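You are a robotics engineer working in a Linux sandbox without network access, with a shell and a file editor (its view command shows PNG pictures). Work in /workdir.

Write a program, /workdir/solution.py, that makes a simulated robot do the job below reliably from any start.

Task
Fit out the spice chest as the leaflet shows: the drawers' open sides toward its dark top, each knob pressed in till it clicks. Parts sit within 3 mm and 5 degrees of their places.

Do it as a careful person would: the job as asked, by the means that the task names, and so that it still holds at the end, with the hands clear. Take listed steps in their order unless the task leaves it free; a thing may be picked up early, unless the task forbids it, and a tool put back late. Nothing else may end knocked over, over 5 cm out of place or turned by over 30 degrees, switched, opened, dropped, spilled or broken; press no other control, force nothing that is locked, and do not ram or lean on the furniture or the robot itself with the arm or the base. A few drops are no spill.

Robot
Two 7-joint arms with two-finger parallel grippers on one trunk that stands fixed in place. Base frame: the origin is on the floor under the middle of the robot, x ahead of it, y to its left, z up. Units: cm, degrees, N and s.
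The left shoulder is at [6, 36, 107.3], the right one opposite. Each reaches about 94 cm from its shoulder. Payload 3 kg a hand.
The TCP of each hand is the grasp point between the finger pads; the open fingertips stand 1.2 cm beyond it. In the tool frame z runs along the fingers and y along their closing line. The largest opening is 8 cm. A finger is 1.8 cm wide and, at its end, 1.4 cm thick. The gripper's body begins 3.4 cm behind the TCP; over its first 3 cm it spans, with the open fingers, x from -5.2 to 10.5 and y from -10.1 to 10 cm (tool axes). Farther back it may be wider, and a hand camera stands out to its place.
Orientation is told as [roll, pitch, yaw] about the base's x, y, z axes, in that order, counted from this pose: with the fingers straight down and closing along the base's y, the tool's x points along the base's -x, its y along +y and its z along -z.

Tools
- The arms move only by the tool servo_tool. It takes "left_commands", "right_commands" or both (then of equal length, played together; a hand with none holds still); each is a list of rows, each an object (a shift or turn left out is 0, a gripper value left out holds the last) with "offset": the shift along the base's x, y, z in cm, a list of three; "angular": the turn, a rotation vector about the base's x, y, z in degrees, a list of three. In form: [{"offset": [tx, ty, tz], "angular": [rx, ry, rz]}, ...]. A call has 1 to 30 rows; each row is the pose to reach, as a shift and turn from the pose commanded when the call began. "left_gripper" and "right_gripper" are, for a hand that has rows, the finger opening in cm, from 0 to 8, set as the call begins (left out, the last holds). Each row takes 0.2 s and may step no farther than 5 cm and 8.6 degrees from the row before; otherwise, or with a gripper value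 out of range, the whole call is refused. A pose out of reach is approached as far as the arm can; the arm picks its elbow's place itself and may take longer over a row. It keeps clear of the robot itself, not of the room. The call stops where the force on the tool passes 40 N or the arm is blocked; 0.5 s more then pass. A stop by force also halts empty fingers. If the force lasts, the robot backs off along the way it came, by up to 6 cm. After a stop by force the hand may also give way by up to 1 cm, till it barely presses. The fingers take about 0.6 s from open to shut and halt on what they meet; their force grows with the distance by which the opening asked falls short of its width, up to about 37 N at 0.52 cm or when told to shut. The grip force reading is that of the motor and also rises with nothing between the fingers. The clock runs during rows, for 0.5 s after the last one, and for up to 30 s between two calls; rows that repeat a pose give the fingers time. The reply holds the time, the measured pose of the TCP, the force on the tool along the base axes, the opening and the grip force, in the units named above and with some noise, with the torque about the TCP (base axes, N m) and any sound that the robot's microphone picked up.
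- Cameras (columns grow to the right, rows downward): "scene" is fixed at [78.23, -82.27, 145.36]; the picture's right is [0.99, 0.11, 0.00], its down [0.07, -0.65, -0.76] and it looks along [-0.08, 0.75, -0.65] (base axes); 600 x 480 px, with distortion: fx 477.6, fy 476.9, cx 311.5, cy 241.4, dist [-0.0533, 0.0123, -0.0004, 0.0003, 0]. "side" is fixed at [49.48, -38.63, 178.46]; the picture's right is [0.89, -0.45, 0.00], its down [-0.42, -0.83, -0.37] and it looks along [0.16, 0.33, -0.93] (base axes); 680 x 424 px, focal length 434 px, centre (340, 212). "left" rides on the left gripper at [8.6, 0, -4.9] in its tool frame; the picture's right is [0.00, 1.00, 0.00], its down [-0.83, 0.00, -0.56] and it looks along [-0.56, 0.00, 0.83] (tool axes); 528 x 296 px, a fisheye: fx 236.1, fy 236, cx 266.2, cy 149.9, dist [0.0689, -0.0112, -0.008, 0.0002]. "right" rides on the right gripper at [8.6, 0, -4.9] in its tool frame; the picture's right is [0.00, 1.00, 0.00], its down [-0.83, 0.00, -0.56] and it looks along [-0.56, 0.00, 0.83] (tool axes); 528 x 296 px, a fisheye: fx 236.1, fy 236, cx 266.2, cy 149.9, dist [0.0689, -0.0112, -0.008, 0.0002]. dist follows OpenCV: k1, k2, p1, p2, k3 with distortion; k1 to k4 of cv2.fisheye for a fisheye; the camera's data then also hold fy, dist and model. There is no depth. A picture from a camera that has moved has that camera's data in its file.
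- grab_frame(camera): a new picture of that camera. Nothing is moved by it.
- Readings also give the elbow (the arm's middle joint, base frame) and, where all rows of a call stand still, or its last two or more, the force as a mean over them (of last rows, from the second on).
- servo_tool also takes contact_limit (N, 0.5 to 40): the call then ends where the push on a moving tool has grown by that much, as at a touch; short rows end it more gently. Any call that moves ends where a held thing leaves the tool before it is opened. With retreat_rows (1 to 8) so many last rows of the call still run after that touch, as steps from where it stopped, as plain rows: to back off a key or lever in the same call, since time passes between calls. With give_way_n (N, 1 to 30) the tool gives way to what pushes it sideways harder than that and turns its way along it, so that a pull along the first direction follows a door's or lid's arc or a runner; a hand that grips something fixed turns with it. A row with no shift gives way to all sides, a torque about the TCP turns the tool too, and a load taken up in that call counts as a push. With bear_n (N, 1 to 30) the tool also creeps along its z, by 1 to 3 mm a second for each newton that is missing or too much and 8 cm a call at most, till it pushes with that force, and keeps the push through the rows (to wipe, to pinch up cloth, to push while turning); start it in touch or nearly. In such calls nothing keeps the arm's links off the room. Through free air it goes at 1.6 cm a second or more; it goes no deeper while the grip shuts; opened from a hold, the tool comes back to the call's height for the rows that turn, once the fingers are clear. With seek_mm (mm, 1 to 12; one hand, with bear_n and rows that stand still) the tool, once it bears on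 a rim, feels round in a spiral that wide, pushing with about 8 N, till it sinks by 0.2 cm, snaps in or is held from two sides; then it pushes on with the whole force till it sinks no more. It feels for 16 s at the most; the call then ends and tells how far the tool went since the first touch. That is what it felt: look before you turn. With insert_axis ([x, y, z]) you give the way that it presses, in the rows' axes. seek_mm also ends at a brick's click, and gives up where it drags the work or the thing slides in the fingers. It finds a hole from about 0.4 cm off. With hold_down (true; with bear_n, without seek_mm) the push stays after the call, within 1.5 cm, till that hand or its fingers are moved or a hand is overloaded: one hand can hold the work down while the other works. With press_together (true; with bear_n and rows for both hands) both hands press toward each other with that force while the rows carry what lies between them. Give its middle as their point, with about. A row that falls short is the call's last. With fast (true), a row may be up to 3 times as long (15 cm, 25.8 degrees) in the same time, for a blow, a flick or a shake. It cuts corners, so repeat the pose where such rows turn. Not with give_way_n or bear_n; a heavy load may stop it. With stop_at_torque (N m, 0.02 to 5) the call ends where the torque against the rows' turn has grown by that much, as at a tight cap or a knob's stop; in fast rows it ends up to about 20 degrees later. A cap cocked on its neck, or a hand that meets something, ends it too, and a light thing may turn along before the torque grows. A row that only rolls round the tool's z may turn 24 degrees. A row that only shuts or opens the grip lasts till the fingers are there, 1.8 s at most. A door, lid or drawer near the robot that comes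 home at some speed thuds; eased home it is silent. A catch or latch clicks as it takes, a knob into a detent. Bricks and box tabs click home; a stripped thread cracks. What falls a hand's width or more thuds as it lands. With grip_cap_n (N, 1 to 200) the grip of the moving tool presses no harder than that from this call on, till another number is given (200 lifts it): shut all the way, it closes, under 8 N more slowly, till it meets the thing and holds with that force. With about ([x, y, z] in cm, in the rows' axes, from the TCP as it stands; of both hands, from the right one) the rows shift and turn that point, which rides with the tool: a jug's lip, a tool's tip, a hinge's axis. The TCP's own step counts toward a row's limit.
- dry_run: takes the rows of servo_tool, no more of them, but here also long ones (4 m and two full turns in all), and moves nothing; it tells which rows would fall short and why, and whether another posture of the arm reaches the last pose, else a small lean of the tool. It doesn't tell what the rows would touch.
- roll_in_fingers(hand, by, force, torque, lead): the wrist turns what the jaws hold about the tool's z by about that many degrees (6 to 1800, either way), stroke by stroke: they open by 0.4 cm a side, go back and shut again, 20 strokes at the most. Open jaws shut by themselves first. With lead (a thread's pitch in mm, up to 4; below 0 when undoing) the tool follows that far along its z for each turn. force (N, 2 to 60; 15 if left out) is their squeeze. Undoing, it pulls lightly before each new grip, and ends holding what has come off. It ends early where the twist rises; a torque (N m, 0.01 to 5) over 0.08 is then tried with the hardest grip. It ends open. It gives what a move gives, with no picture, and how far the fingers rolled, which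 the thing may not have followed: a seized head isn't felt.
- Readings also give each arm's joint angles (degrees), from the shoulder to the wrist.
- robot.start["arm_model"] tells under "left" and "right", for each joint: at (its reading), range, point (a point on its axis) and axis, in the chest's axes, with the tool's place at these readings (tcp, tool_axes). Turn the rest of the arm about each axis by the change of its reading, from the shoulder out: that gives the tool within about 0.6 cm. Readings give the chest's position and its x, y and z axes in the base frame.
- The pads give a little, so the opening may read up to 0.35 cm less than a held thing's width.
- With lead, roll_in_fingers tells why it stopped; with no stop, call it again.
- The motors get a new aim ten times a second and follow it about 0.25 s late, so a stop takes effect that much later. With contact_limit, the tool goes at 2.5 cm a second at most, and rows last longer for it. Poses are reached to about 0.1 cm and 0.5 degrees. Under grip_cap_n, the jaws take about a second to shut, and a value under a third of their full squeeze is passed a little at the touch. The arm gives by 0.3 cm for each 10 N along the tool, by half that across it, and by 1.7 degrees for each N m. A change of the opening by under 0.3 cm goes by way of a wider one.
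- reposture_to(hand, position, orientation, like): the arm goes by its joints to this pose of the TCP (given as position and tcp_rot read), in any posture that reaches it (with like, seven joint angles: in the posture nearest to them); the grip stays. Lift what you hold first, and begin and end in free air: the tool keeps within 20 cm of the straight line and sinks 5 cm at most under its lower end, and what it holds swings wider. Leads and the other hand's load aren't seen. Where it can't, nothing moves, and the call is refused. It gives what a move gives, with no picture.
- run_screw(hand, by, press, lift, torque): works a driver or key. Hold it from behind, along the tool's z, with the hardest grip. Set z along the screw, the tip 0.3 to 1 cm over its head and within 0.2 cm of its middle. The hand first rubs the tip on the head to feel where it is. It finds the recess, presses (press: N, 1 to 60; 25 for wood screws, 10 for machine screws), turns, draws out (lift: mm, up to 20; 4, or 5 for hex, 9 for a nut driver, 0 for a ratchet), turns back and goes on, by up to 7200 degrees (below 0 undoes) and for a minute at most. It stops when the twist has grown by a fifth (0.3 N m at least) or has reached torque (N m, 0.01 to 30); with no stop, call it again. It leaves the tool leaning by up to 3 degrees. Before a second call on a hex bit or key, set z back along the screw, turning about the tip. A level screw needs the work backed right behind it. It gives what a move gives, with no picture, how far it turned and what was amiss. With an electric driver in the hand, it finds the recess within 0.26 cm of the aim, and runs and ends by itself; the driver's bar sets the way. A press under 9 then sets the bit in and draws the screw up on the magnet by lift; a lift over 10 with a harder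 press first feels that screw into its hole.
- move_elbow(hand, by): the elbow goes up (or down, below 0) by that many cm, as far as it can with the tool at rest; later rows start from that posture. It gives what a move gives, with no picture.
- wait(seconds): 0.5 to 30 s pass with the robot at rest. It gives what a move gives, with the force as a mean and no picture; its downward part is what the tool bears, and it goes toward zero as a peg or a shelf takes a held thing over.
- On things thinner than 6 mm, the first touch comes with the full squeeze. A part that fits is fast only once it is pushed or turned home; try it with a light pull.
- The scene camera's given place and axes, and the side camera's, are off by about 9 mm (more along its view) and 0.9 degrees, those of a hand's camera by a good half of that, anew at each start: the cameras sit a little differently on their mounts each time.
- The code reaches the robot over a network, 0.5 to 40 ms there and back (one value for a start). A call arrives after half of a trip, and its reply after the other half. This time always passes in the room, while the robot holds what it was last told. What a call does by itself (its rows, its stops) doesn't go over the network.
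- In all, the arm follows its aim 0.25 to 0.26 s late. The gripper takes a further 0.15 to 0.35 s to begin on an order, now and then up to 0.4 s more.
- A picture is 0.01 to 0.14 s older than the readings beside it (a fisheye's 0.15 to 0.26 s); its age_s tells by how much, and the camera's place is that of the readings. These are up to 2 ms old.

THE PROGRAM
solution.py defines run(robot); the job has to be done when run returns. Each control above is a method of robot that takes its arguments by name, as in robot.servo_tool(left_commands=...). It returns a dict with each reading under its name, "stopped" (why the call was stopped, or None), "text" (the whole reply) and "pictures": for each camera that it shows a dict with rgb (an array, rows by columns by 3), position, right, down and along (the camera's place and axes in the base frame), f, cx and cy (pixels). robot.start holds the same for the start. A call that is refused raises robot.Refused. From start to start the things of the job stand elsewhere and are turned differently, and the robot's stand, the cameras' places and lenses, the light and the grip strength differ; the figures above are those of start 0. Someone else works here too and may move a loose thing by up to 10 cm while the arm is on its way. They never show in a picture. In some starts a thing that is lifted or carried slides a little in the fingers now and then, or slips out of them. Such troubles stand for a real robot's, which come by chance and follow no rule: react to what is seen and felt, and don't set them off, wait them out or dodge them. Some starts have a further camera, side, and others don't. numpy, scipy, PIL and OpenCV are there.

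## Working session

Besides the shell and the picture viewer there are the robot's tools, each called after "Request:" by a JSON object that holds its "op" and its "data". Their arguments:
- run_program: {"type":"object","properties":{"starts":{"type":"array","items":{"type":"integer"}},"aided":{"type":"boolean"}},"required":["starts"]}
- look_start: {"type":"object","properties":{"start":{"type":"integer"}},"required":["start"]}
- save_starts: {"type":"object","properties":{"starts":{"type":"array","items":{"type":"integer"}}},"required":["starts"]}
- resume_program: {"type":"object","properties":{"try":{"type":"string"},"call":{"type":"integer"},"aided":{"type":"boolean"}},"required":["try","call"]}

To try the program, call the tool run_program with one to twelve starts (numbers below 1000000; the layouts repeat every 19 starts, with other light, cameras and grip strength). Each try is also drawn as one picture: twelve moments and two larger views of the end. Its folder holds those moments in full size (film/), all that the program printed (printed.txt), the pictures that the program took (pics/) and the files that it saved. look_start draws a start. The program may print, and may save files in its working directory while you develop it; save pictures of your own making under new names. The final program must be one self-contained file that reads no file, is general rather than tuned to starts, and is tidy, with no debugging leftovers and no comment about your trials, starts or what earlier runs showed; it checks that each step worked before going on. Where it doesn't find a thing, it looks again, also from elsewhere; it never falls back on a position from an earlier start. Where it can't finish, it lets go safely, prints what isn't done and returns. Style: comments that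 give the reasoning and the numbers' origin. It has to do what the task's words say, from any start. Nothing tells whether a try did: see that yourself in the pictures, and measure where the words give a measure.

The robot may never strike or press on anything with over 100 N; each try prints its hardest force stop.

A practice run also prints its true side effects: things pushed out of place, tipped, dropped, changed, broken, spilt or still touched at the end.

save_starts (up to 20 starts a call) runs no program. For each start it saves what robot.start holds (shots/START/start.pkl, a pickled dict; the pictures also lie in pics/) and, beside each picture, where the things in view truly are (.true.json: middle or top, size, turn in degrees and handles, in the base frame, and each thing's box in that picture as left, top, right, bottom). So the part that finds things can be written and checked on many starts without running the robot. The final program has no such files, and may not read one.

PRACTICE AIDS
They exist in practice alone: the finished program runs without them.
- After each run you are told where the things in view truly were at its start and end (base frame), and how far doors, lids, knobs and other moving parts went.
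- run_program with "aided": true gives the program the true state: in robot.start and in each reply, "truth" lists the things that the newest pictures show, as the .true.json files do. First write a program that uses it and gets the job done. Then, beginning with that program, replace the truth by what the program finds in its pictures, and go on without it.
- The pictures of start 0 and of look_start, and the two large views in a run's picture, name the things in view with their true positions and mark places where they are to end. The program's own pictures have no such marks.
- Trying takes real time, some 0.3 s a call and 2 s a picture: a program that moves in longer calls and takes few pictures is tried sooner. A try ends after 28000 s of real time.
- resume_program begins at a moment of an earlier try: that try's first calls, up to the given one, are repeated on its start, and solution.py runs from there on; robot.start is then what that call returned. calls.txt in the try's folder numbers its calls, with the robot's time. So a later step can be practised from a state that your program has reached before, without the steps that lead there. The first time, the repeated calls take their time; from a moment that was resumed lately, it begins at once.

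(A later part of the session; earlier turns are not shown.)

```bash
cd /workdir; cat src/60_grips.py src/70_station.py
```

```text
# ---------------------------------------------------------------------------------------------
# Choosing grips and viewpoints
# ---------------------------------------------------------------------------------------------
TILTS = np.radians(np.arange(-60, 61, 7.5))
PAD = np.array([[x, 0, z] for x in (-0.6, 0, 0.6) for z in (-0.4, 0, 0.4, 0.8)])  # points well within a finger pad


def frame_of(origin, closing, ahead):
    result = np.eye(4)
    result[:3, :3], result[:3, 3] = np.array([np.cross(closing, ahead), closing, ahead]).T, origin
    return result


def fan(origin, closing, inward, tilts=TILTS):
    """Tool poses at one point, tilted about the closing line, and both ways round."""
    return [frame_of(origin, way * closing, np.cos(tilt) * inward + np.sin(tilt) * np.cross(closing, inward))
            for tilt in tilts for way in (-1, 1)]


def board_grips(thing):
    """Across any side that fits between the fingers, from any of the four faces in between."""
    axes, tools, widths, costs = np.eye(3), [], [], []
    for closing, outer, along in itertools.permutations(range(3)):
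        if thing.half[closing] > 3.65:
            continue
        furthest = max(0.0, thing.half[along] - 0.9)
        for side, shift, depth in itertools.product((-1, 1), np.unique(np.linspace(-furthest, furthest, 7)),
                                                    (-0.75, -0.55, -0.2, 0.2, 0.6, 1.0)):
            origin = thing.centre + side * (thing.half[outer] - depth) * axes[outer] + shift * axes[along]
            poses = fan(origin, axes[closing], -side * axes[outer])
            tools += poses
            widths += [2 * thing.half[closing]] * len(poses)
            # Best is the middle, across the thickness, with the pads just all on the wood.
            costs += [0.2 * abs(shift) + 0.8 * abs(depth - 0.6) + 1.5 * (closing != 1)] * len(poses)
    tools, widths, costs = np.array(tools), np.array(widths), np.array(costs)
    touching = len(PAD)
    for side in (-1, 1):
        pads = PAD + np.multiply.outer(side * (widths / 2 - 0.25), axes[1])[:, None]
        pads = pads @ tools[:, :3, :3].transpose(0, 2, 1) + tools[:, None, :3, 3]
        on_wood = depth_in(thing.shape.boxes, pads.reshape(-1, 3)).max(axis=1) > 0
        touching = np.minimum(touching, on_wood.reshape(-1, len(PAD)).sum(axis=1))
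    body = solids(HAND[~FINGERS], tools)
    keep = (touching >= 3) & (gaps(body, solids_of([thing]), 0.6) > 0.4)
    return tools[keep], widths[keep], (costs + 0.06 * (len(PAD) - touching))[keep]


def knob_grips(thing):
    """Across the head, which may lie a little beyond the middle of the pads."""
    tools, costs = [], []
    for angle in np.radians(np.arange(0, 180, 15)):
        for tool in fan((0, 0, HEAD), np.array([np.cos(angle), np.sin(angle), 0]), -UP):
            for short in (0.15, 0.45, 0.75):
                tools.append(tool @ pose((0, 0, -short)))
                costs.append(2 * short ** 2)
    return np.array(tools), np.full(len(tools), 2 * HEAD_RADIUS), np.array(costs)


def case_grips(thing):
    """Across a wall, clear of its grooves and of the feet; or, as when it is full, across a foot or
    the strip of the top that stands proud of the walls."""
    ways = []
    for normal, inner, outer in (((1, 0, 0), 7.6, 8.8), ((-1, 0, 0), 7.6, 8.8), ((0, -1, 0), 7.7, 8.9), ((0, 1, 0), 7.7, 9.83)):
        ways += [(np.multiply(normal, (inner + outer) / 2) + shift * np.cross(UP, normal) + (RIM - 0.8) * UP,
                  normal, outer - inner, 0.1 * abs(shift)) for shift in (-4.2, 0, 4.2)]
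    ways += [((x, 9.365, RIM + FINGERTIP + 0.12), (0, 1, 0), 0.93, 2 + 0.1 * abs(x)) for x in (-7, -3.5, 0, 3.5, 7)]
    ways += [((x, -9.95, RIM - 0.8), (1, 0, 0), 3.56, 2) for x in (-7.02, 7.02)]
    grips = [(tool, width, cost) for origin, closing, width, cost in ways
             for tool in fan(origin, np.array(closing, float), -UP, TILTS[5:-5])]
    return tuple(map(np.array, zip(*grips)))


@functools.cache
def grips_of(kind):
    """The ways to hold a kind of thing: tool poses in its frame, its width there, and their costs."""
    return {'knob': knob_grips, 'case': case_grips}.get(kind, board_grips)(Thing(kind, np.eye(4)))


def opening_for(width):
    return np.minimum(8.0, width + 1.5)


def crowding(side, tools, widths, obstacles):
    """What nearness to other things costs a hand that is about to shut, or has just opened."""
    arms = arm_solids(side, tools, opening_for(widths))
    gap = gaps(arms, obstacles, 0.8)
    return np.where((gap < 0) | (gaps(arms, BENCH_TOP, 0.1) < 0), np.inf, 2 * (1 - gap / 0.8) ** 2)


# `pick` and `grip` are tool poses in the thing's frame: before and after the fingers shut.
Plan = collections.namedtuple('Plan', 'cost hand thing pick grip width goal')


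class Holds:
    """The grips by which a hand can take a thing where it is, or the one in which it has it."""

    def __init__(self, hand, thing, obstacles):
        self.hand, self.thing, self.obstacles = hand, thing, obstacles
        if hand.held is thing:
            self.picks = self.grips = inverse(hand.hold)[None]
            self.widths, self.costs = np.array([hand.width]), np.zeros(1)
            return
        grips, widths, costs = grips_of(thing.kind)
        picks = grips
        if 'drawer' in thing.kind and upright_stretch(hand.side, thing.middle) > STRETCH - 1:
            # Leaning adds reach.  A drawer may be taken askew, since it tips into line as the fingers shut.
            some = np.flatnonzero((widths < 5) & (costs < 1))
            for skew in (-10, -5, 5, 10):
                picks = np.concatenate([picks, grips[some] @ pose(turn=(skew, 0, 0))])
                grips, widths = np.concatenate([grips, grips[some]]), np.r_[widths, widths[some]]
                costs = np.r_[costs, costs[some] + 0.25 * abs(skew)]
        tools = thing.pose @ picks
        costs = costs + strain(hand.side, tools) + hand.reluctance(tools)
        open_ = np.isfinite(costs)
        costs[open_] += crowding(hand.side, tools[open_], widths[open_], obstacles)
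        keep = np.isfinite(costs)
        self.picks, self.grips, self.widths, self.costs = picks[keep], grips[keep], widths[keep], costs[keep]

    def best(self, goals, extra=0.0, spare=0.0, most_lean=55):
        """The cheapest grip that also brings the thing to one of the goals, or at least to `spare`
        above it.  `extra` is each goal's own cost."""
        side = self.hand.side
        tools = shifted(np.array(goals)[:, None] @ self.grips, spare * UP)
        costs = self.costs + strain(side, tools, most_lean) + self.hand.reluctance(tools) + np.reshape(extra, (-1, 1))
        costs = np.where(stretch(side, shifted(tools, 6 * UP)) > STRETCH, np.inf, costs).ravel()  # it comes from above
        tools, order, best = tools.reshape(-1, 4, 4), np.argsort(costs), None
        for start in range(0, min(3000, np.isfinite(costs).sum()), 150):
            batch = order[start:start + 150]
            if best and costs[batch[0]] >= best.cost:
                break
            total = costs[batch] + crowding(side, tools[batch], self.widths[batch % len(self.grips)], self.obstacles)
            if total.min() < (best.cost if best else np.inf):
                goal, k = divmod(batch[total.argmin()], len(self.grips))
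                best = Plan(total.min(), self.hand, self.thing, self.picks[k], self.grips[k], self.widths[k], goals[goal])
        return best


def cheapest(plans):
    return min(filter(None, plans), key=lambda plan: plan.cost, default=None)


def view_table():
    """Places for a hand camera round a target at the origin, and tool poses that aim it there."""
    mount = frame_of((8.6, 0, -4.9), unit(np.array([-0.83, 0, -0.56])), unit(np.array([-0.56, 0, 0.83])))
    eyes, tools = [], []
    for azimuth, zenith, distance in itertools.product(range(0, 360, 20), (12, 30, 44, 56, 64), (21, 26, 31, 37)):
        sight = level_pose(0, 0, 0, azimuth) @ pose(turn=(0, zenith, 0)) @ pose((0, 0, distance)) @ DOWNWARD
        eyes.append(sight[:3, 3])
        tools.append([sight @ pose(turn=(0, 0, roll)) @ inverse(mount) for roll in range(0, 360, 30)])
    return np.array(eyes), np.array(tools)


EYES, VIEW_TOOLS = view_table()
CLUTTER = block(45, 130, -130, 80, TABLE, TABLE + 10)  # where anything may be, even unseen


def viewpoint(hand, target, merits, obstacles):
    """The cost and tool pose of this hand's best view of a target, given a merit for each of EYES."""
    tools = shifted(VIEW_TOOLS, target)
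    way = np.linalg.norm(tools[..., :3, 3] - hand.tool[:3, 3], axis=-1)
    way += 0.1 * np.abs(posture(hand.side, tools)[1] - posture(hand.side, hand.tool)[1])
    costs = (0.08 * strain(hand.side, tools, 50) + hand.reluctance(tools) + 0.004 * way - merits[:, None]).ravel()
    tools, order = tools.reshape(-1, 4, 4), np.argsort(costs)
    for start in range(0, np.isfinite(costs).sum(), 100):
        batch = order[start:start + 100]
        clear = batch[gaps(hand.solids(tools[batch], 8.0), np.concatenate([obstacles, CLUTTER])) > 2.0]
        if len(clear):
            return costs[clear[0]], tools[clear[0]]
    return np.inf, None


# ---------------------------------------------------------------------------------------------
# Getting about, and keeping track of the things on the bench
# ---------------------------------------------------------------------------------------------
# In the order in which they are looked for: what is found earlier explains edges for the later.
KIT = {'case': 1, 'wide drawer': 1, 'small drawer': 4, 'rack': 1, 'lower shelf': 1, 'upper shelf': 1, 'rest': 1,
       'divider': 2, 'knob': 5}
BOARDS = ('lower shelf', 'upper shelf', 'divider')
PARKED = {'left': tool_pose((45, 38, 104), 0), 'right': tool_pose((45, -38, 104), 0)}
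# The left hand's tour, which the right one mirrors: x, y, z, yaw, lean about x and y.  Together the
# pictures show all of the bench within reach from several sides.
TOUR = ((58, 33, 101, 0, 0, 0), (66, 36, 100, 85, 0, 0), (75, 26, 101, 0, 0, 15), (70, 36, 100, -95, 0, 0),
        (80, 30, 101, -180, 0, -18), (80, 6, 102, -200, -8, -22), (70, 10, 99, -110, 0, 0), (62, 4, 98, -20, 0, 8))
CLEARANCE = 1.5  # on the way; the arm cuts corners by up to 1 cm
SURE = 4.0  # log odds; more than any one picture can give


def raised(side, tool, height):
    """The tool lifted to a height, and drawn toward the shoulder as far as its reach then demands."""
    tool = shifted(tool, max(0.0, height - tool[2, 3]) * UP)
    inward = unit((SHOULDER[side] - tool[:3, 3]) * [1, 1, 0])
    return shifted(tool, 1.1 * max(0.0, stretch(side, tool) - STRETCH - 0.1) * inward)


def toward(direction, distance=24):
    """Merits for viewpoint(): best is to look from this direction and distance."""
    return 3 * (unit(EYES) @ unit(np.asarray(direction, float)) - 1) - 0.01 * np.abs(np.linalg.norm(EYES, axis=1) - distance)


class Station:
    """Both arms and all things of the job."""

    def __init__(self, robot):
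        self.hands = [Hand(robot, 'left'), Hand(robot, 'right')]
        self.hands[0].other, self.hands[1].other = self.hands[::-1]
        self.things = [Thing(kind, np.eye(4)) for kind, number in KIT.items() for _ in range(number)]
        for thing in self.things:
            thing.lost = True
        self.case, self.rest = self.all('case')[0], self.all('rest')[0]
        self.front, self.walls = None, LEAFLET  # the bench's front edge, and what stands round it

    def all(self, *kinds):
        return [thing for thing in self.things if thing.kind in kinds]

    @property
    def scene(self):
        return [thing for thing in self.things if not thing.lost]

    @property
    def standing(self):
        """What is neither in a hand nor fitted into the case."""
        return [thing for thing in self.things if not thing.host and all(hand.held is not thing for hand in self.hands)]

    def obstacles(self, *but, fitted=True):
        things = [thing for thing in self.standing if thing not in but] + [thing for thing in self.things if thing.host and fitted]
        return np.concatenate([solids_of(things), self.walls])

    def carry_along(self):
        """Keep the fitted parts with the case."""
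        for thing in self.things:
            if thing.host:
                thing.pose = thing.host.pose @ thing.place

    def way(self, hand, target, opening):
        """Stops on a free way to the target: straight, or up, across and down, as low as may be."""
        fixed, arm = np.concatenate([self.obstacles()[:-len(self.walls)], BENCH_TOP]), hand.other.solids()[0]

        def clear(start, end, least):
            body = hand.solids([start] + hand.route([end], 0.4, start), opening)
            apart = np.minimum(gaps(body, arm) - 1.8, gaps(body, self.walls) + 0.3)
            return gaps(body, fixed, CLEARANCE).min() >= least - 0.1 and apart.min() >= min(0, apart[0] - 0.1)

        at_start, at_end = gaps(hand.solids([hand.aim, target], opening), fixed, CLEARANCE)
        for height in (0, 82, 85, 88, 90, 92, 94, 97, 100, 104, 110):
            first, last = raised(hand.side, hand.aim, height), raised(hand.side, target, height)
            if clear(first, last, CLEARANCE) and clear(hand.aim, first, at_start) and clear(last, target, at_end):
                return [stop for stop, end in ((first, hand.aim), (last, target)) if height > end[2, 3]] + [target]
        return None

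    def travel(self, hand, target, opening=None):
        stops = self.way(hand, target, opening)
        if not stops and target is not PARKED[hand.side]:
            self.park(hand.other)
            stops = self.way(hand, target, opening)
        stopped = hand.move(*stops, opening=opening) if stops else 'no way is free'
        if stopped or np.linalg.norm(hand.tool[:3, 3] - target[:3, 3]) > 1 or np.linalg.norm(turn_between(hand.tool, target)) > 3:
            hand.failures.append(target)
            raise Mishap(f'the {hand.side} hand did not arrive: {stopped or "out of reach"}')

    def park(self, hand):
        if np.linalg.norm(hand.tool[:3, 3] - PARKED[hand.side][:3, 3]) > 1:
            self.travel(hand, PARKED[hand.side])

    def look_at(self, target, merits):
        """A picture by whichever free hand gets the better view; as a list, empty if neither can."""
        options = [(*viewpoint(hand, target, merits, self.obstacles()), hand) for hand in self.hands if not hand.held]
        _, tool, hand = min(options, key=lambda option: option[0])
        if tool is None:
            return []
        if np.linalg.norm(hand.other.tool[:2, 3] - target[:2]) < 22:
            self.park(hand.other)
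        self.travel(hand, tool, 8.0)
        return [hand.look()]

    def look_round(self, place, azimuths):
        target = np.r_[place[:2], TABLE + 4]
        return [view for azimuth in np.radians(azimuths)
                for view in self.look_at(target, toward([np.cos(azimuth), np.sin(azimuth), 1.6], 30))]

    def tour(self):
        views = []
        self.park(self.hands[1])
        for hand, sign in zip(self.hands, (1, -1)):
            for x, y, z, yaw, about_x, about_y in TOUR:
                self.travel(hand, tool_pose((x, sign * y, z), sign * yaw, (sign * about_x, about_y)), None if hand.held else 8.0)
                views.append(hand.look())
            self.park(hand)
        return views

    def survey(self):
        """Find everything, and correct the cameras' mounts on it."""
        views = self.tour()
        learn_bench(views)
        self.front, left = bench_edges(views)
        self.walls = np.concatenate([LEAFLET, block(45, 130, left - 0.5, 90, TABLE, 200)])
        frame = calibrate_on_case(views)
        if frame is None:
            raise Mishap('the case is not to be seen')
        self.case.pose, self.case.lost = frame, False
        self.take_stock(views, BENCH)
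        fit([sliding(thing) for thing in self.scene], views, self.scene, (1.5, 1), True)
        self.tell_faces(views)

    def take_stock(self, views, region):
        """Look for all that is lost: first standing as it should, then lying any way."""
        if self.case.lost:
            self.find_case(views, region)
        for upright, kind in itertools.product((True, False), KIT):
            # The shelves differ only by one groove, which tell_faces() reads.
            lost = [thing for thing in self.all(*(BOARDS[:2] if 'shelf' in kind else [kind])) if thing.lost]
            if not lost or kind in ('case', 'lower shelf') or not upright and kind in ('rest', 'rack'):
                continue
            known, area = self.scene, region
            shelves = [thing for thing in known if 'shelf' in thing.kind and thing in self.standing]
            if upright and kind in ('rest', 'divider') and shelves and region is BENCH:
                area = around(shelves[0].middle, 18)
            if kind == 'knob':
                guesses = knob_guesses(views, area, TABLE, known, len(lost)) if upright else []
            else:
                ground = TABLE + REST_FLOOR * (upright and kind in BOARDS)
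                guesses = level_guesses(kind, views, area, ground, known, len(lost), upright)
            for found in best_of(kind, guesses, views, known, len(lost)):
                thing = min(lost, key=lambda thing: np.linalg.norm(thing.middle - found.middle))
                thing.pose, thing.lost, thing.signs = found.pose, False, np.zeros(2)
                lost.remove(thing)

    def find_case(self, views, region):
        trials, before = [], self.case.pose
        for frame in itertools.chain(*case_guesses(views, region)):
            self.case.pose = frame
            trials.append((self.confirm(self.case, views_of(frame[:3, 3], views)), self.case.pose))
        merit, frame = max(trials, key=lambda trial: trial[0], default=(0, None))
        self.case.lost = merit < BELIEVED['case']
        self.case.pose = before if self.case.lost else frame
        self.carry_along()

    def tell_faces(self, views):
        """Settle which side of each drawer is open, and which face of which shelf has no groove."""
        things = [thing for thing in self.standing if not thing.lost and ('drawer' in thing.kind or 'shelf' in thing.kind)]
        for thing in things:
            read_faces(thing, views, self.scene)
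        lower, upper = self.all(*BOARDS[:2])
        for thing in things:
            for side in (-1, 1, -1, 1, None):
                if thing is lower and upper in things and upper.signs.min() < lower.signs.min():
                    lower.pose, upper.pose, lower.signs, upper.signs = upper.pose, lower.pose, upper.signs, lower.signs
                if thing.signs[0] > thing.signs[1]:
                    thing.turn_round()
                plain = thing is not lower or upper not in things or lower.signs[0] < min(0, upper.signs.min()) - SURE
                if thing is upper or side is None or plain and thing.signs[1] - thing.signs[0] > SURE:
                    break
                for view in self.look_at(thing.middle, toward(side * thing.pose[:3, 1] + 0.8 * UP)):
                    for seen in things:
                        read_faces(seen, [view], self.scene)

    def confirm(self, thing, views, span=1.2):
        """Correct a thing's place from close views, and tell how well they then bear it out."""
        start, trials = thing.pose, []
        for search in (False, True):
            thing.pose = start
            if search:
                align(sliding(thing), views, self.scene, (span, span, 0, 0, 0, 6 * (thing.kind != 'knob')))
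            self.carry_along()
            fit([sliding(thing, 0.5, 4)], views, self.scene, (2, 1.2, 1.0))
            self.carry_along()
            trials.append((rating(thing, views, self.scene) - 0.02 * search, thing.pose))
        merit, frame = max(trials, key=lambda trial: trial[0])
        thing.pose = frame if merit > 0.7 * BELIEVED[thing.kind] else start
        self.carry_along()
        return merit

    def expect(self, thing, views):
        """As confirm(), for a thing that has to be there before the hand may go on."""
        if self.confirm(thing, views) < 0.85 * BELIEVED[thing.kind]:
            thing.lost = True
            raise Mishap(f'the {thing.kind} is not where it was', thing.middle)

    def review(self, place):
        """Look at a place again and correct what is known there.  While a thing is missing, look from
        more sides, and at last over the whole bench."""
        views = self.look_round(place, (120, 240))
        for thing in self.standing:
            if not thing.lost and np.linalg.norm(thing.middle[:2] - place[:2]) < 22:
                merit = self.confirm(thing, views)
                thing.lost = merit < 0.85 * BELIEVED[thing.kind] and support(thing, views, self.scene)[1] > 30
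        for wider in (False, True):
            if any(thing.lost for thing in self.things):
                views += self.tour() if wider else self.look_round(place, (180, 50, 310))
                self.take_stock(views, BENCH if wider else around(place, 24))
        self.tell_faces(views)
```

```bash
cd /workdir; cat src/80_job.py
```

```text
# ---------------------------------------------------------------------------------------------
# The job
# ---------------------------------------------------------------------------------------------
# The leaflet's steps in their order, with the places of the parts in the case's frame.
STEPS = {'lower shelf': [pose((0, -SHELF_Y, FLOOR))],
         'upper shelf': [pose((0, SHELF_Y, FLOOR))],
         'divider': [level_pose(0, y, FLOOR, 90) for y in (0, 2 * SHELF_Y)],
         'small drawer': [pose((x, y, FLOOR)) for y in (0, 2 * SHELF_Y) for x in (-3.95, 3.95)],
         'wide drawer': [pose((0, -2 * SHELF_Y, FLOOR))]}
STEPS['knob'] = [place @ pose((0, 0, DEPTH - PEG)) for place in STEPS['small drawer'] + STEPS['wide drawer']]
TOUCH = 2.5  # N; five times the force reading's noise, and too little to push the case away
# How a part may lie in the fingers (tool axes): the pads leave it free only to slide and pivot between them.
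PLAY = np.array([0.3, 0.05, 0.3, 0.3, 3.0, 0.3])


def entry_of(kind):
    """How far above its seat a part meets its opening."""
    return PEG if kind == 'knob' else DEPTH


def spare_of(kind):
    """How far above its seat a part may be let go, where the fingers have no room to follow it."""
    return 0.15 if kind == 'knob' else 2.8


class Job(Station):
    """Every action is planned anew from what is known, so that the work goes on after any mishap."""

    def loose(self, kind):
        return [thing for thing in self.all(kind) if not thing.host]

    def vacant(self, kind):
        fitted = [thing.middle for thing in self.all(kind) if thing.host]
        return [place for place in STEPS[kind]
                if all(np.linalg.norm(Thing(kind, self.case.pose @ place).middle - middle) > 1 for middle in fitted)]

    def holds(self, things):
        holders = [hand for hand in self.hands if hand.held in things]
        return [Holds(hand, thing, self.obstacles(thing)) for thing in things for hand in holders or self.hands
                if hand.held in (thing, None) and (hand.held or not holders) and not thing.lost]

    # -----------------------------------------------------------------------------------------
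    # Taking and leaving
    # -----------------------------------------------------------------------------------------
    def grasp(self, plan):
        hand, thing = plan.hand, plan.thing
        if hand.held is thing:
            return
        self.travel(hand, backed_off(thing.pose @ plan.pick, 7), opening_for(plan.width))
        self.expect(thing, [hand.look()])
        pick = thing.pose @ plan.pick
        if gaps(hand.solids([pick]), hand.other.solids()[0]).min() < 2.5:
            self.park(hand.other)
        hand.settle(backed_off(pick, 2.6))
        stopped = hand.move(shifted(hand.aim, pick[:3, 3] - hand.tool[:3, 3]), pace=0.1, contact_limit=5)
        # It may have been moved while the hand came down.
        merit = self.confirm(thing, [hand.look()])
        astray = np.linalg.norm((thing.pose @ plan.pick - hand.tool)[:3, 3]) > 0.6
        if not (stopped or astray or merit < 0.5 * BELIEVED[thing.kind]):
            hand.set_opening(0)
            if abs(hand.opening - plan.width + 0.05) < 0.3:
                hand.held, hand.hold, hand.width = thing, inverse(plan.grip), hand.opening
                return
            hand.set_opening(opening_for(plan.width))
        hand.failures.append(pick)
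        hand.move(backed_off(hand.aim, 5))
        raise Mishap(f'the fingers did not get the {thing.kind}', thing.middle)

    def lift(self, hand):
        hand.move(shifted(hand.aim, 2.5 * UP), pace=0.15)

    def release(self, hand):
        hand.held = None
        hand.set_opening(opening_for(hand.width))
        hand.move(backed_off(hand.aim, 3), pace=0.3)

    def watch(self, hand, lowest):
        """Bring the other hand's camera to where it sees the held part's broad side, since the hand's
        own camera sees it only edge on.  Tells whether there is such a place."""
        part, watcher = hand.held, hand.other
        corners = to_local(hand.tool, part.middle + np.minimum(0.8 * (part.corners - part.middle), [9, 9, -0.4]))
        target = part.middle - [0, 0, part.half[2]]
        boxes = hand_boxes(hand.opening) + [[-0.3] * 3, [0.3] * 3]
        shown = np.array([1 - behind(boxes, eye, corners).mean() for eye in to_local(hand.tool, EYES + target)])
        merits = 2 * shown * np.abs(unit(EYES) @ hand.tool[:3, 1]) - 0.01 * np.linalg.norm(EYES, axis=1)
        busy = hand.solids([shifted(hand.tool, UP), lowest]).reshape(-1, 5, 3)
        cost, tool = viewpoint(watcher, target, merits, np.concatenate([busy, self.walls]))
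        if cost > 0 or not self.way(watcher, tool, 8.0):
            return False
        self.travel(watcher, tool, 8.0)
        return True

    def gauge(self, hand, watched, hosts=()):
        """Measure how the part lies in the fingers, in the same pictures as what it is to go into."""
        part, views = hand.held, [hand.look()]
        if watched:
            views.append(hand.other.look())
            views[1].slack = 5 * SHAKE  # the arms do not agree with each other as well as each with itself
        if hosts:
            self.expect(self.case, views)
        start, trials = [thing.pose for thing in (part, *hosts)], []
        for search in (False, True):
            for thing, frame in zip((part, *hosts), start):
                thing.pose = frame
            if search:
                align(Freedom(part, hand.tool, PLAY), views, self.scene, (0.9, 0, 0.9, 0, 9, 0))
            freedoms = [sliding(host, 0.3, 1) if host is self.case else sliding(host, 0.1, 0.5) for host in hosts]
            fit([Freedom(part, hand.tool, PLAY)] + freedoms, views, self.scene, (3, 2, 1.2, 1.0))
            trials.append((support(part, views, self.scene)[0] - 0.04 * search, [thing.pose for thing in (part, *hosts)]))
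        merit, frames = max(trials, key=lambda trial: trial[0])
        for thing, frame in zip((part, *hosts), frames):
            thing.pose = frame
            if thing.host:
                thing.place = inverse(thing.host.pose) @ frame
        self.carry_along()
        hand.hold = inverse(hand.tool) @ part.pose
        return merit

    def put_down(self, hand, goal):
        part = hand.held
        self.travel(hand, shifted(goal, 2 * UP) @ inverse(hand.hold))
        self.gauge(hand, self.watch(hand, goal @ inverse(hand.hold)))
        hand.settle(shifted(goal, 0.5 * UP) @ inverse(hand.hold))
        hand.creep(1.5, TOUCH)
        landed = part.pose[2, 3] - goal[2, 3] < 0.4
        if not landed:
            hand.failures.append(hand.tool)
            self.lift(hand)
            raise Mishap(f'something is under the {part.kind}', part.middle)
        self.release(hand)
        part.pose = goal
        hand.move(backed_off(hand.aim, 4))
        self.expect(part, [hand.look()])

    # -----------------------------------------------------------------------------------------
    # Fitting
    # -----------------------------------------------------------------------------------------
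    def insert(self, hand, place):
        """Fit the held part, whose seat is `place` in the case's frame."""
        part, entry = hand.held, entry_of(hand.held.kind)
        host = self.case
        if part.kind == 'knob':
            host = min(self.all('small drawer', 'wide drawer'), key=lambda drawer: np.linalg.norm((drawer.place - place)[:3, 3]))
            place = inverse(host.place) @ place
            place[:2, 3] = 0

        def tool_at(height):
            return shifted(host.pose @ place @ inverse(hand.hold), height * UP)

        def height():
            return part.pose[2, 3] + (part.pose[2, :3] @ part.centre) - Thing(part.kind, host.pose @ place).middle[2]

        hosts = list(dict.fromkeys([self.case, host]))
        self.travel(hand, tool_at(entry + 1.5))
        watched = self.watch(hand, tool_at(0))
        for attempt in range(4):
            self.gauge(hand, watched, hosts)
            hand.settle(tool_at(entry + 0.3))
            if self.enter(hand, entry, height, attempt) and self.lower(hand, watched, hosts, tool_at, height):
                break
            hand.move(shifted(hand.aim, (entry + 1.5 - height()) * UP), pace=0.2)
        else:
            hand.failures.append(tool_at(spare_of(part.kind)))
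            raise Mishap(f'the {part.kind} does not go in', self.case.middle)
        self.release(hand)
        part.host, part.place = self.case, inverse(self.case.pose) @ host.pose @ place
        self.carry_along()
        self.press(hand, part)

    def enter(self, hand, entry, height, attempt):
        """Start the part in its opening.  Where it meets a rim, feel for the opening."""
        kind = hand.held.kind
        bite = min(0.9, entry - 0.15)
        if not hand.creep(0.3 + bite, TOUCH) or height() < entry - 0.6:
            return True
        if kind == 'knob' or kind == 'divider' and attempt:
            hand.play([hand.aim], bear_n=4, seek_mm=4, insert_axis=[0, 0, -1])
        else:
            # Along the part's length is where the gauging is least sure.
            along, across = hand.held.pose[:3, :2].T
            phase = np.linspace(0, 2 * np.pi, 25)[1:]
            hand.play([shifted(hand.aim, 0.3 * np.sin(angle) * along + 0.08 * attempt * np.sin(4 * angle) * across)
                       for angle in phase], bear_n=3)
        return height() < entry - 0.6

    def lower(self, hand, watched, hosts, tool_at, height):
        """Take a started part down as far as the fingers have room.  Tells whether it got there."""
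        part = hand.held
        if part.kind == 'knob':
            hand.creep(max(0.1, height() + 0.3), 8)
            return height() < 0.3
        # One end may have stayed on the rim, with the part pivoting in the fingers.
        self.gauge(hand, watched, hosts)
        if height() > DEPTH - 0.5 or np.linalg.norm(turn_between(hand.tool, tool_at(0))) > 2:
            return False
        heights = np.arange(0, spare_of(part.kind) + 0.1, 0.2)
        room = gaps(arm_solids(hand.side, np.array([tool_at(h) for h in heights]), opening_for(hand.width)), self.obstacles())
        lowest = heights[np.argmax(np.r_[room[:-1] > 0.1, True])]
        hand.move(shifted(hand.aim, min(0.0, lowest - height()) * UP), pace=0.08, contact_limit=7)
        return height() < lowest + 1.0

    def press(self, hand, part):
        """Press a part home with the shut fingertips, which also feel whether it is all the way down."""
        top = part.corners[:, 2].max()
        tips = solids(hand_boxes(0.0)[FINGERS], hand.tool)
        under = hand.tool[2, 3] - (tips[:, 3, 2] - (np.abs(tips[:, :3, 2]) * tips[:, 4]).sum(axis=1)).min()
        target = hand.tool.copy()
        target[:3, 3] = np.r_[part.middle[:2] - FINGERTIP * hand.tool[:2, 2], top + under]
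        hand.set_opening(0)
        hand.move(shifted(target, 2.5 * UP))
        hand.move(shifted(target, 0.4 * UP), pace=0.08, contact_limit=6)
        hand.creep(hand.tool[2, 3] - target[2, 3] + 0.6, 8)
        proud = hand.tool[2, 3] - target[2, 3]
        hand.move(shifted(hand.aim, 4 * UP))
        return proud

    # -----------------------------------------------------------------------------------------
    # Making room
    # -----------------------------------------------------------------------------------------
    def set_aside(self, holds, reserved=NOTHING):
        """Stand a part upright on a free spot from which it can be fitted.  Tells whether one could be."""
        part = holds[0].thing
        spots = np.array([[x, y, TABLE] for x in range(58, 82, 2) for y in range(-48, 49, 2)], float)
        tops = to_world(self.case.pose, [place[:3, 3] + DEPTH * UP for place in self.vacant(part.kind)])
        costs = 0.03 * np.linalg.norm(spots - part.middle, axis=1) + np.min(
            [np.maximum(0, upright_stretch(hand.side, spots + 2 * part.half[2] * UP) - STRETCH + 2)
             + 0.3 * max(0, upright_stretch(hand.side, tops).min() - STRETCH) for hand in self.hands], axis=0)
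        frames = np.array([shifted(level_pose(0, 0, 0, yaw), spot) for spot in spots for yaw in range(0, 360, 45)])
        room = gaps(solids(part.bounds, frames), np.concatenate([self.obstacles(part), reserved]), 6.0)
        front = frames[:, 0, 3] - np.abs(frames[:, 0, :3]) @ part.half
        costs = np.where((room > 2.5) & (front > self.front + 4), np.repeat(costs, 8) + 0.5 * (6 - room), np.inf)
        order = np.argsort(costs)[:min(400, np.isfinite(costs).sum())]
        for start in range(0, len(order), 16):
            batch = order[start:start + 16]
            plan = cheapest(hold.best(frames[batch], costs[batch]) for hold in holds)
            if plan:
                self.grasp(plan)
                self.lift(plan.hand)
                self.put_down(plan.hand, plan.goal)
                return True
        return False

    def make_way(self, base, needs, reserved=NOTHING):
        """Slide the case or the rest, so that upright fingers reach the points in `needs` (for each
        side) and it is clear of `reserved`; or first move a part that is in its way.  Tells whether
        anything was done."""
        shifts = np.array([[x, y, 0] for x in np.arange(-16, 9.0) for y in np.arange(-16, 17.0)])
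        length = np.linalg.norm(shifts, axis=1)
        limit = np.where(length > 0, STRETCH - 1.0, STRETCH - 0.4)  # once it is slid, leave room for error
        costs = 0.06 * length + 0.3 * (length > 0) + 9 * (base.corners[:, 0].min() + shifts[:, 0] < self.front + 2) * (shifts[:, 0] < 0)
        for side, points in needs.items():
            costs += 2 * np.maximum(0, upright_stretch(side, np.array(points)[:, None] + shifts).max(axis=0) - limit)
        ends = solids(base.bounds, shifted(np.tile(base.pose, (len(shifts), 1, 1)), shifts))
        costs += 9 * (gaps(ends, reserved) < 0.5)
        order = np.flatnonzero(costs <= costs[length == 0])
        sweeps = np.repeat(ends[order], 9, axis=1)
        sweeps[:, :, 3] -= np.linspace(0, 1, 9)[:, None] * shifts[order, None]
        riders = [thing for thing in self.standing if base is self.rest and self.rests(thing)]
        blocking = {}
        for thing in self.standing:
            if thing is not base and thing not in riders and not thing.lost:
                shape, now = solids_of([thing]), gaps(ends[length == 0], solids_of([thing]))[0]
                # Beside the case there must also be room for the hand that is to take it.
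                room = {'knob': 4.2, 'small drawer': 2.6, 'wide drawer': 2.6}.get(thing.kind, 1) if base is self.case else 0.5
                blocking[thing] = (gaps(sweeps, shape) < min(0.7, now - 0.05)) | (gaps(ends[order], shape, 5.0) < min(room, now - 0.05))
                costs[order] += blocking[thing] * (1.0 if thing.kind in STEPS and thing.kind not in BOARDS else 99)
        for k in np.argsort(costs[order])[:40]:
            if length[order[k]] == 0:
                break
            blockers = [thing for thing in blocking if blocking[thing][k]]
            if any(self.set_aside(holds, sweeps[k]) for holds in map(self.holds, zip(blockers)) if holds):
                return True
            if not blockers and self.slide(base, riders, shifts[order[k]]):
                return True
        return False

    def rests(self, thing):
        """Whether it is a board that stands in the rest."""
        return thing.kind in BOARDS and abs(thing.corners[:, 2].min() - TABLE - REST_FLOOR) < 0.3 and abs(thing.pose[2, 2]) > 0.99

    def slide(self, base, riders, shift):
        """Draw the case by a wall, or the rest by a board in it, along the bench."""
        plans = []
        for handle in riders or [base]:
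            others = self.obstacles(handle)
            for hand in self.hands:
                holds = Holds(hand, handle, others)
                holds.obstacles = self.obstacles(base, *riders, fitted=base is not self.case)
                # The less the pull turns it, the better the grip holds.
                lever = np.cross((handle.pose @ holds.grips)[:, :3, 3] - base.middle, unit(shift))[:, 2]
                holds.costs = holds.costs + 0.15 * np.abs(lever) + 0.5 * (handle.kind == 'divider')
                plans.append(None if hand.held else holds.best([shifted(handle.pose, shift)]))
        plan = cheapest(plans)
        if not plan:
            return False
        hand = plan.hand
        self.grasp(plan)
        goal = shifted(hand.aim, shift)
        if gaps(hand.solids([goal]), hand.other.solids()[0]).min() < 2.5:
            self.park(hand.other)
        start, before = plan.thing.pose, {thing: thing.pose for thing in [base] + riders}
        try:
            hand.move(goal, pace=0.1, contact_limit=15)
            self.release(hand)
        finally:
            for thing, frame in before.items():
                thing.pose = shifted(frame, (plan.thing.pose - start)[:3, 3] * [1, 1, 0])
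            self.carry_along()
        self.review(base.middle)
        return True

    def case_needs(self):
        """For each side, the places still to be filled with boards or drawers that lie nearer to that arm."""
        needs = collections.defaultdict(list)
        for kind in list(STEPS)[:-1]:
            middles = [thing.middle for thing in self.loose(kind) if not thing.lost]
            if middles:
                side = 'left' if np.mean(middles, axis=0)[1] > 0 else 'right'
                needs[side] += [to_world(self.case.pose, place[:3, 3] + (DEPTH + 4) * UP) for place in self.vacant(kind)]
        return needs

    def uncover(self, part):
        """Move whatever keeps the hands from a part.  Tells whether anything was done."""
        fixed = np.concatenate([solids_of(self.all('rest', 'rack')), self.walls])
        for holds in (Holds(hand, part, fixed) for hand in self.hands):
            for k in np.argsort(holds.costs)[:60:6]:
                arm = arm_solids(holds.hand.side, part.pose @ holds.picks[k:k + 1], opening_for(holds.widths[k]))
                for thing in self.standing:
                    if thing is not part and thing.kind in STEPS and gaps(arm, solids_of([thing]))[0] < 0:
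                        if self.holds([thing]) and self.set_aside(self.holds([thing]), arm[0]):
                            return True
                if self.make_way(self.case, {}, arm[0]):
                    return True
        return False

    # -----------------------------------------------------------------------------------------
    # The steps
    # -----------------------------------------------------------------------------------------
    def advance(self, kind):
        """Do the next thing that brings a part of this kind nearer to its place."""
        held = [hand.held for hand in self.hands if hand.held]
        parts = held or [thing for thing in self.loose(kind) if not thing.lost]
        if self.case.lost or not parts:
            raise Mishap(f'the {"case" if self.case.lost else kind} is not to be seen', self.case.middle)
        if not held:
            if self.make_way(self.case, self.case_needs()):
                return
            tops = [part.middle + (part.half[2] + 1) * UP for part in parts if self.rests(part)]
            if tops and self.make_way(self.rest, {'left' if tops[0][1] > 0 else 'right': tops}):
                return
        holds = self.holds(parts)
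        if parts[0].kind == kind:
            goals = [self.case.pose @ place @ turn for place in self.vacant(kind) for turn in parts[0].symmetries()]
            plan = cheapest(hold.best(goals, spare=spare_of(kind), most_lean=46 if kind == 'knob' else 32) for hold in holds)
            if plan:
                place = inverse(self.case.pose) @ plan.goal
                if not held:
                    self.grasp(plan)
                    self.lift(plan.hand)
                self.insert(plan.hand, place)
                return
        for part in parts:
            if self.set_aside([hold for hold in holds if hold.thing is part]):
                return
        if held or not any(self.uncover(part) for part in parts):
            raise Mishap(f'no grip gets the {parts[0].kind} to its place', parts[0].middle)

    def work(self):
        self.survey()
        for kind in STEPS:
            for _ in range(30):
                if not self.loose(kind):
                    break
                try:
                    self.advance(kind)
                except Mishap as mishap:
                    print(mishap)
                    if mishap.place is not None:
                        self.review(mishap.place)
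            else:
                return
        for hand in self.hands:
            self.park(hand)


def run(robot):
    Job(robot).work()
```

```bash
cd /workdir; cat dev/dbg.py dev/lib.py dev/mock.py dev/mock.sh mk.sh; ls runs
```

```text
# ---- development helpers
import pickle, time, traceback, os, resource
np.set_printoptions(precision=2,suppress=True,linewidth=200,legacy='1.25')
LOG=open('log.txt','w')
def log(*a): print(*a,file=LOG,flush=True)
KIND={'spice chest case':'case','one-groove shelf':'lower shelf','two-groove shelf':'upper shelf','divider':'divider','small drawer':'small drawer','wide drawer':'wide drawer','drawer knob':'knob','knob rack':'rack','shelf rest':'rest'}
class Spy:
    def __init__(s,r): s.r=r; s.start=r.start; s.Refused=r.Refused; s.last=r.start; s.n=0; s.np=0; s.f=open('log.pkl','wb'); s.truth=[]
    def __getattr__(s,name):
        def f(**k):
            out=getattr(s.r,name)(**k); s.n+=1
            if name=='grab_frame':
                p={a:b for a,b in out['pictures'][k['camera']].items() if a!='rgb'}; s.truth=out.get('truth',[])
                s.dump('pic',dict(n=s.n,i=s.np,side=k['camera'],read={a:b for a,b in s.last.items() if a not in('pictures','truth')},pic=p,truth=s.truth,state=state()))
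                log(f'#{s.n} pic {s.np}',k['camera']); s.np+=1
            elif name=='dry_run': log(f'#{s.n} dry',out['text'][:300])
            else:
                s.last=out
                hs=[h for h in('left','right') if h+'_commands' in k or k.get('hand')==h]
                ex=[l[:150] for l in out['text'].split('\n') if not l.startswith(('left_','right_','chest','time','left joints','right joints'))]
                for h in hs:
                    log(f"#{s.n} {out['time']:.1f} {h[0]} n{len(k.get(h+'_commands',[]))}",{a[-7:]:(round(b,1) if isinstance(b,float) else b) for a,b in k.items() if 'commands' not in a} or '',np.array(out[h+'_position']),np.array(out[h+'_tcp_rot']),'F',np.array(out[h+'_force']),'o',out[h+'_opening'],ex or '')
            return out
        return f
    def dump(s,*a): pickle.dump(a,s.f); s.f.flush()
JOB=SPY=None
def state():
    if JOB is None: return None
    return dict(things=[(t.kind,t.pose.copy(),t.lost,t.signs.copy(),t.place if t.host else None) for t in JOB.things],front=JOB.front,walls=JOB.walls,
      hands={h.side:dict(mount=h.camera.mount.copy(),bench=h.camera.bench,held=JOB.things.index(h.held) if h.held else None,hold=h.hold,width=h.width) for h in JOB.hands})
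def six(T): return np.r_[T[:3,3],turn_between(np.eye(4),T)]
def brief(a):
    if isinstance(a,Thing): return f'{a.kind}@{a.middle.round(1)}'
    if isinstance(a,Hand): return a.side
    if isinstance(a,Plan): return f'{a.hand.side} {brief(a.thing)} cost {a.cost:.1f} w {a.width:.1f} at {(a.thing.pose@a.pick)[:3,3]} {tool_angles(a.hand.side,a.thing.pose@a.pick).round()}'
    if isinstance(a,np.ndarray): return str(a[:3,3]) if a.shape==(4,4) else str(a) if a.size<7 else ''
    if isinstance(a,(float,np.floating)): return f'{a:.2f}'
    if isinstance(a,(bool,np.bool_,int,str)): return str(a)
    return ''
def trace(cls,name,before=False):
    f=getattr(cls,name)
    def g(s,*a,**k):
        if before: log('>>',name,*map(brief,a))
        p=a[0].pose if a and isinstance(a[0],Thing) else None
        h=a[0].hold if name=='gauge' else None; c=s.case.pose
        try: r=f(s,*a,**k)
        except Mishap as m:
            if not hasattr(m,'told'): m.told=1; log('!! MISHAP',name,m,m.place)
            raise
        x=''
        if p is not None: x=f'moved {(a[0].pose-p)[:2,3]} {wrapped(yaw_of(a[0].pose)-yaw_of(p)):.1f}'
        if h is not None:
            t=a[0].held; d=np.r_[to_world(a[0].hold,t.centre)-to_world(h,t.centre),turn_between(h,a[0].hold)]
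            x=f'hold {d} case {(s.case.pose-c)[:2,3]} {wrapped(yaw_of(s.case.pose)-yaw_of(c)):.1f} in case {six(inverse(s.case.pose)@t.pose)[:3]}'
        if not before or r is not None: log('<<',name,*([] if before else map(brief,a)),'=',brief(r),x)
        return r
    setattr(cls,name,g)
for n in ('grasp','insert','put_down','review','slide','uncover','advance'): trace(Job,n,True)
for n in ('confirm','gauge','press','watch','enter','lower'): trace(Job,n)
def stock(tag):
    log('STOCK',tag,*[f"{''.join(w[0] for w in t.kind.split())}{'?' if t.lost else ''}({t.middle[0]:.1f},{t.middle[1]:.1f},{yaw_of(t.pose):.0f}{'' if tilt_of(t.pose)<1 else ',t%d'%tilt_of(t.pose)}){t.signs.round() if t.signs.any() else ''}" for t in JOB.standing])
_tf=Job.tell_faces
def tf(s,v): _tf(s,v); stock('')
Job.tell_faces=tf
def run(robot):
    global JOB,SPY
    SPY=Spy(robot); JOB=Job(SPY)
    try: JOB.work()
    except Exception: log(traceback.format_exc()); print('CRASH',traceback.format_exc()[-300:])
    log('END',[t.kind for t in JOB.all(*STEPS) if not t.host],'cpu',round(time.process_time()),'MB',resource.getrusage(0).ru_maxrss//1024)
import os
os.environ['OMP_NUM_THREADS']='1'; os.environ['OPENBLAS_NUM_THREADS']='1'
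import glob,pickle,time,sys
for f in sorted(glob.glob('/workdir/src/*.py')): exec(compile(open(f).read(),f,'exec'))
np.set_printoptions(precision=3,suppress=True,linewidth=200)
RUNS=[f'004_start{i}' for i in (0,1,3,7,8,18)]+[f'005_start{i}' for i in (2,5,6,9,10,11,12,13,14,15,16,17)]
def tool_of(l,h):
    T=np.eye(4); T[:3,:3]=Rotation.from_euler('xyz',l[h+'_tcp_rot'],degrees=True).as_matrix()@np.diag([-1.,1,-1]); T[:3,3]=l[h+'_position']; return T
def mkview(l,r,mounts):
    h=list(r['pictures'])[0]
    o='left' if h=='right' else 'right'
    return View(r['pictures'][h],mounts[h],(tool_of(l,h),l[h+'_opening']),(tool_of(l,o),l[o+'_opening']))
KIND={'spice chest case':'case','one-groove shelf':'lower shelf','two-groove shelf':'upper shelf','divider':'divider','small drawer':'small drawer','wide drawer':'wide drawer','drawer knob':'knob','knob rack':'rack','shelf rest':'rest'}
def truth_things(lists):
    th={}
    for L in lists:
        for t in L:
            if t['name'] in KIND: th[(t['name'],tuple(t['centre']))]=t
    out=[]
    for t in th.values():
        x=Thing(KIND[t['name']],level_pose(*t['centre'][:2],t['foot_top_z'][0],t['yaw'])); x.t=t; out.append(x)
    return out
def survey(run):
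    L=pickle.load(open(f'/workdir/runs/{run}/log.pkl','rb'))
    mounts={'left':Camera(),'right':Camera()}
    E=L[1:17] if not run.startswith('002') else L
    return [mkview(l,r,mounts) for l,r in E],truth_things([r['truth'] for l,r in E]),mounts,L
def draw(v,things,scene=None,s=2):
    im=cv2.resize(v.image[...,::-1].copy(),None,fx=s,fy=s,interpolation=cv2.INTER_CUBIC)
    for tr in traces_of(things,[v],scene or things):
        tr.snap(1.2)
        for p,o,w in zip(v.pixels(to_world(tr.thing.pose,tr.points)),tr.offset,tr.weight):
            cv2.circle(im,tuple(np.round(((p+.5)*s-.5)*16).astype(int)),16,(0,255,0) if abs(o)<.9 and w>.3 else (0,0,255),-1,cv2.LINE_AA,4)
    return im
def sheet(ims,out,n=2):
    h=max(i.shape[0] for i in ims); w=max(i.shape[1] for i in ims)
    ims=[cv2.copyMakeBorder(i,0,h-i.shape[0],0,w-i.shape[1],cv2.BORDER_CONSTANT) for i in ims]
    while len(ims)%n: ims.append(ims[0]*0)
    cv2.imwrite('/workdir/tmp/'+out,np.vstack([np.hstack(ims[i:i+n]) for i in range(0,len(ims),n)]))
def calibrated(run):
    views,th,m,L=survey(run); M=pickle.load(open('/workdir/dev/mounts.pkl','rb'))[run]
    for k in m: m[k].mount[:]=M[k][0]; m[k].bench=M[k][1]
    for v in views: v.update()
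    return views,th,m,L
def ortho(v,frame,half,z,res=0.04):
    g=np.dstack(np.meshgrid(np.arange(-half[0],half[0],res),np.arange(half[1],-half[1],-res),[z]))
    return v.colours(v.pixels(to_world(frame,g))).astype(np.uint8)[...,::-1]
exec(open('/workdir/dev/lib.py').read())
Ls=pickle.load(open('/workdir/dev/layouts.pkl','rb'))
def short(t): return ''.join(w[0] for w in t.kind.split())
class Mock:
    class Refused(Exception): pass
    def __init__(s,k):
        st=pickle.load(open(f'/workdir/shots/{k%19}/start.pkl','rb')); s.T={h:tool_of(st,h) for h in('left','right')}; s.o={'left':8.,'right':8.}; s.t=0; s.w=0; s.n=0; s.start=s.reply(); s.notes=[]
    def reply(s):
        r={'text':'','stopped':None,'time':s.t}
        for h in s.T:
            r[h+'_position']=s.T[h][:3,3].copy(); r[h+'_tcp_rot']=Rotation.from_matrix((s.T[h]@DOWNWARD)[:3,:3]).as_euler('xyz',degrees=True); r[h+'_force']=[0,0,0]; r[h+'_opening']=s.o[h]
        return r
    def wait(s,seconds): s.t+=seconds; return s.reply()
    def servo_tool(s,**k):
        s.n+=1
        for h in s.T:
            if h+'_commands' in k:
                T0=s.T[h]; prev=T0
                if h+'_gripper' in k: s.o[h]=k[h+'_gripper'] or s.w; s.w=0
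                for r in k[h+'_commands']:
                    T=pose(T0[:3,3]+r['offset'],r['angular']); T[:3,:3]=T[:3,:3]@T0[:3,:3]; s.t+=.2
                    assert np.linalg.norm(T[:3,3]-prev[:3,3])<5 and np.linalg.norm(turn_between(prev,T))<8.6
                    if stretch(h,T)>71.9: s.notes.append(f'stretch{stretch(h,T):.1f}')
                    if abs(posture(h,T)[1])>162: s.notes.append(f'roll{posture(h,T)[1]:.0f}')
                    prev=T
                s.T[h]=T; s.t+=.5
        return s.reply()
def layout(k):
    th=truth_things([Ls[k%19]])
    if not any(t.kind=='rest' for t in th):
        u=[t for t in th if t.kind=='upper shelf'][0]; th.append(Thing('rest',shifted(u.pose,-.7*UP)))
    if k>=19:   # perturbed copies
        rng=np.random.default_rng(k)
        for t in th:
            if t.kind in('case','knob') or 'drawer' in t.kind:
                for _ in range(30):
                    p=t.pose; t.pose=shifted(p@level_pose(0,0,0,rng.uniform(-180,180) if t.kind!='case' else rng.choice([0,0,90,-90,180])+rng.uniform(-30,30)),np.r_[rng.uniform(-6,6,2),0])
                    if gaps(solids(t.bounds,t.pose)[None],np.concatenate([solids(o.bounds,o.pose) for o in th if o is not t]))[0]>1.5 and t.corners[:,0].min()>53.5 and min(np.linalg.norm(t.middle-SHOULDER[s]) for s in SHOULDER)<93.5 and (t.kind!='case' or t.middle[0]<84): break
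                    t.pose=p
    return th
class MJ(Job):
    def survey(s):
        for t in layout(s.k):
            m=[x for x in s.all(t.kind) if x.lost][0]; m.pose,m.lost=t.pose,False
        for h in s.hands: s.park(h)
        s.front,left=pickle.load(open('/workdir/dev/edges.pkl','rb'))[s.k%19]; s.walls=np.concatenate([LEAFLET, block(45, 130, left - 0.5, 90, TABLE, 200)])
    def confirm(s,*a): return 1
    def gauge(s,*a): return 1
    def review(s,p): pass
    def grasp(s,plan):
        h=plan.hand
        if h.held is not plan.thing:
            T=plan.thing.pose@plan.pick; sk=np.linalg.norm(turn_between(plan.pick,plan.grip)); ln=posture(h.side,T)[2]
            s.out.append(f'{h.side[0].upper()}{short(plan.thing)}'+(f'{ln:.0f}°' if ln>1 else '')+(f'sk{sk:.0f}' if sk>1 else '')+('x' if plan.width>7 else '')+(f'({plan.cost:.1f})' if plan.cost>3 else ''))
            so=h.set_opening
            def f(o):
                if o==0: s.robot.w=plan.width
                return so(o)
            h.set_opening=f
            try: Job.grasp(s,plan)
            finally: del h.set_opening
    def put_down(s,h,g): s.out.append(f'>[{g[0,3]:.0f},{g[1,3]:.0f}]'); Job.put_down(s,h,g)
    def slide(s,b,r,sh):
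        ok=Job.slide(s,b,r,sh)
        if ok: s.out.append(f'~{b.kind}[{sh[0]:.0f},{sh[1]:.0f}]')
        return ok
    def watch(s,*a):
        w=Job.watch(s,*a)
        if not w: s.out.append('nw')
        return w
Hand.look=lambda s:s.read(s.robot.wait(.6))
if __name__=='__main__':
  for k in eval(sys.argv[1]):
    r=Mock(k); j=MJ(r); j.k=k; j.robot=r; j.out=[]; t0=time.time()
    import builtins; seen=[]
    def print(*a):
        j.out.append('!'+str(a[0])); seen.append(1)
        if len(seen)>3: raise KeyboardInterrupt
    try: j.work()
    except KeyboardInterrupt: pass
    builtins.print(k,'OK' if all(t.host for t in j.all(*STEPS)) else 'FAIL',f'cpu{time.time()-t0:.0f} t{r.t:.0f} n{r.n}',' '.join(j.out),sorted(set(r.notes))[::3] or '',flush=True)
#!/bin/bash
cd /workdir; (python3 dev/mock.py "list($1)[::2]" > tmp/m0.txt 2>&1 & python3 dev/mock.py "list($1)[1::2]" > tmp/m1.txt 2>&1; wait); cat tmp/m0.txt tmp/m1.txt | sort -s -n -k1,1
#!/bin/bash
# mk.sh experiment.py : build a development solution
cd /workdir; cat src/*.py dev/dbg.py "$@" > solution.py; python3 -m pyflakes solution.py 2>/dev/null | head; python3 -c "import ast;ast.parse(open('solution.py').read())"
002_start4
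003_start4
004_start0
004_start1
004_start18
004_start3
004_start7
004_start8
005_start10
005_start11
005_start12
005_start13
005_start14
005_start15
005_start16
005_start17
005_start2
005_start5
005_start6
005_start9
006_start14
006_start4
007_start9
008_start28
008_start47
008_start66
008_start9
009_start104
009_start123
009_start142
009_start28
009_start47
009_start85
010_start0
011_start0
011_start14
011_start4
011_start7
```

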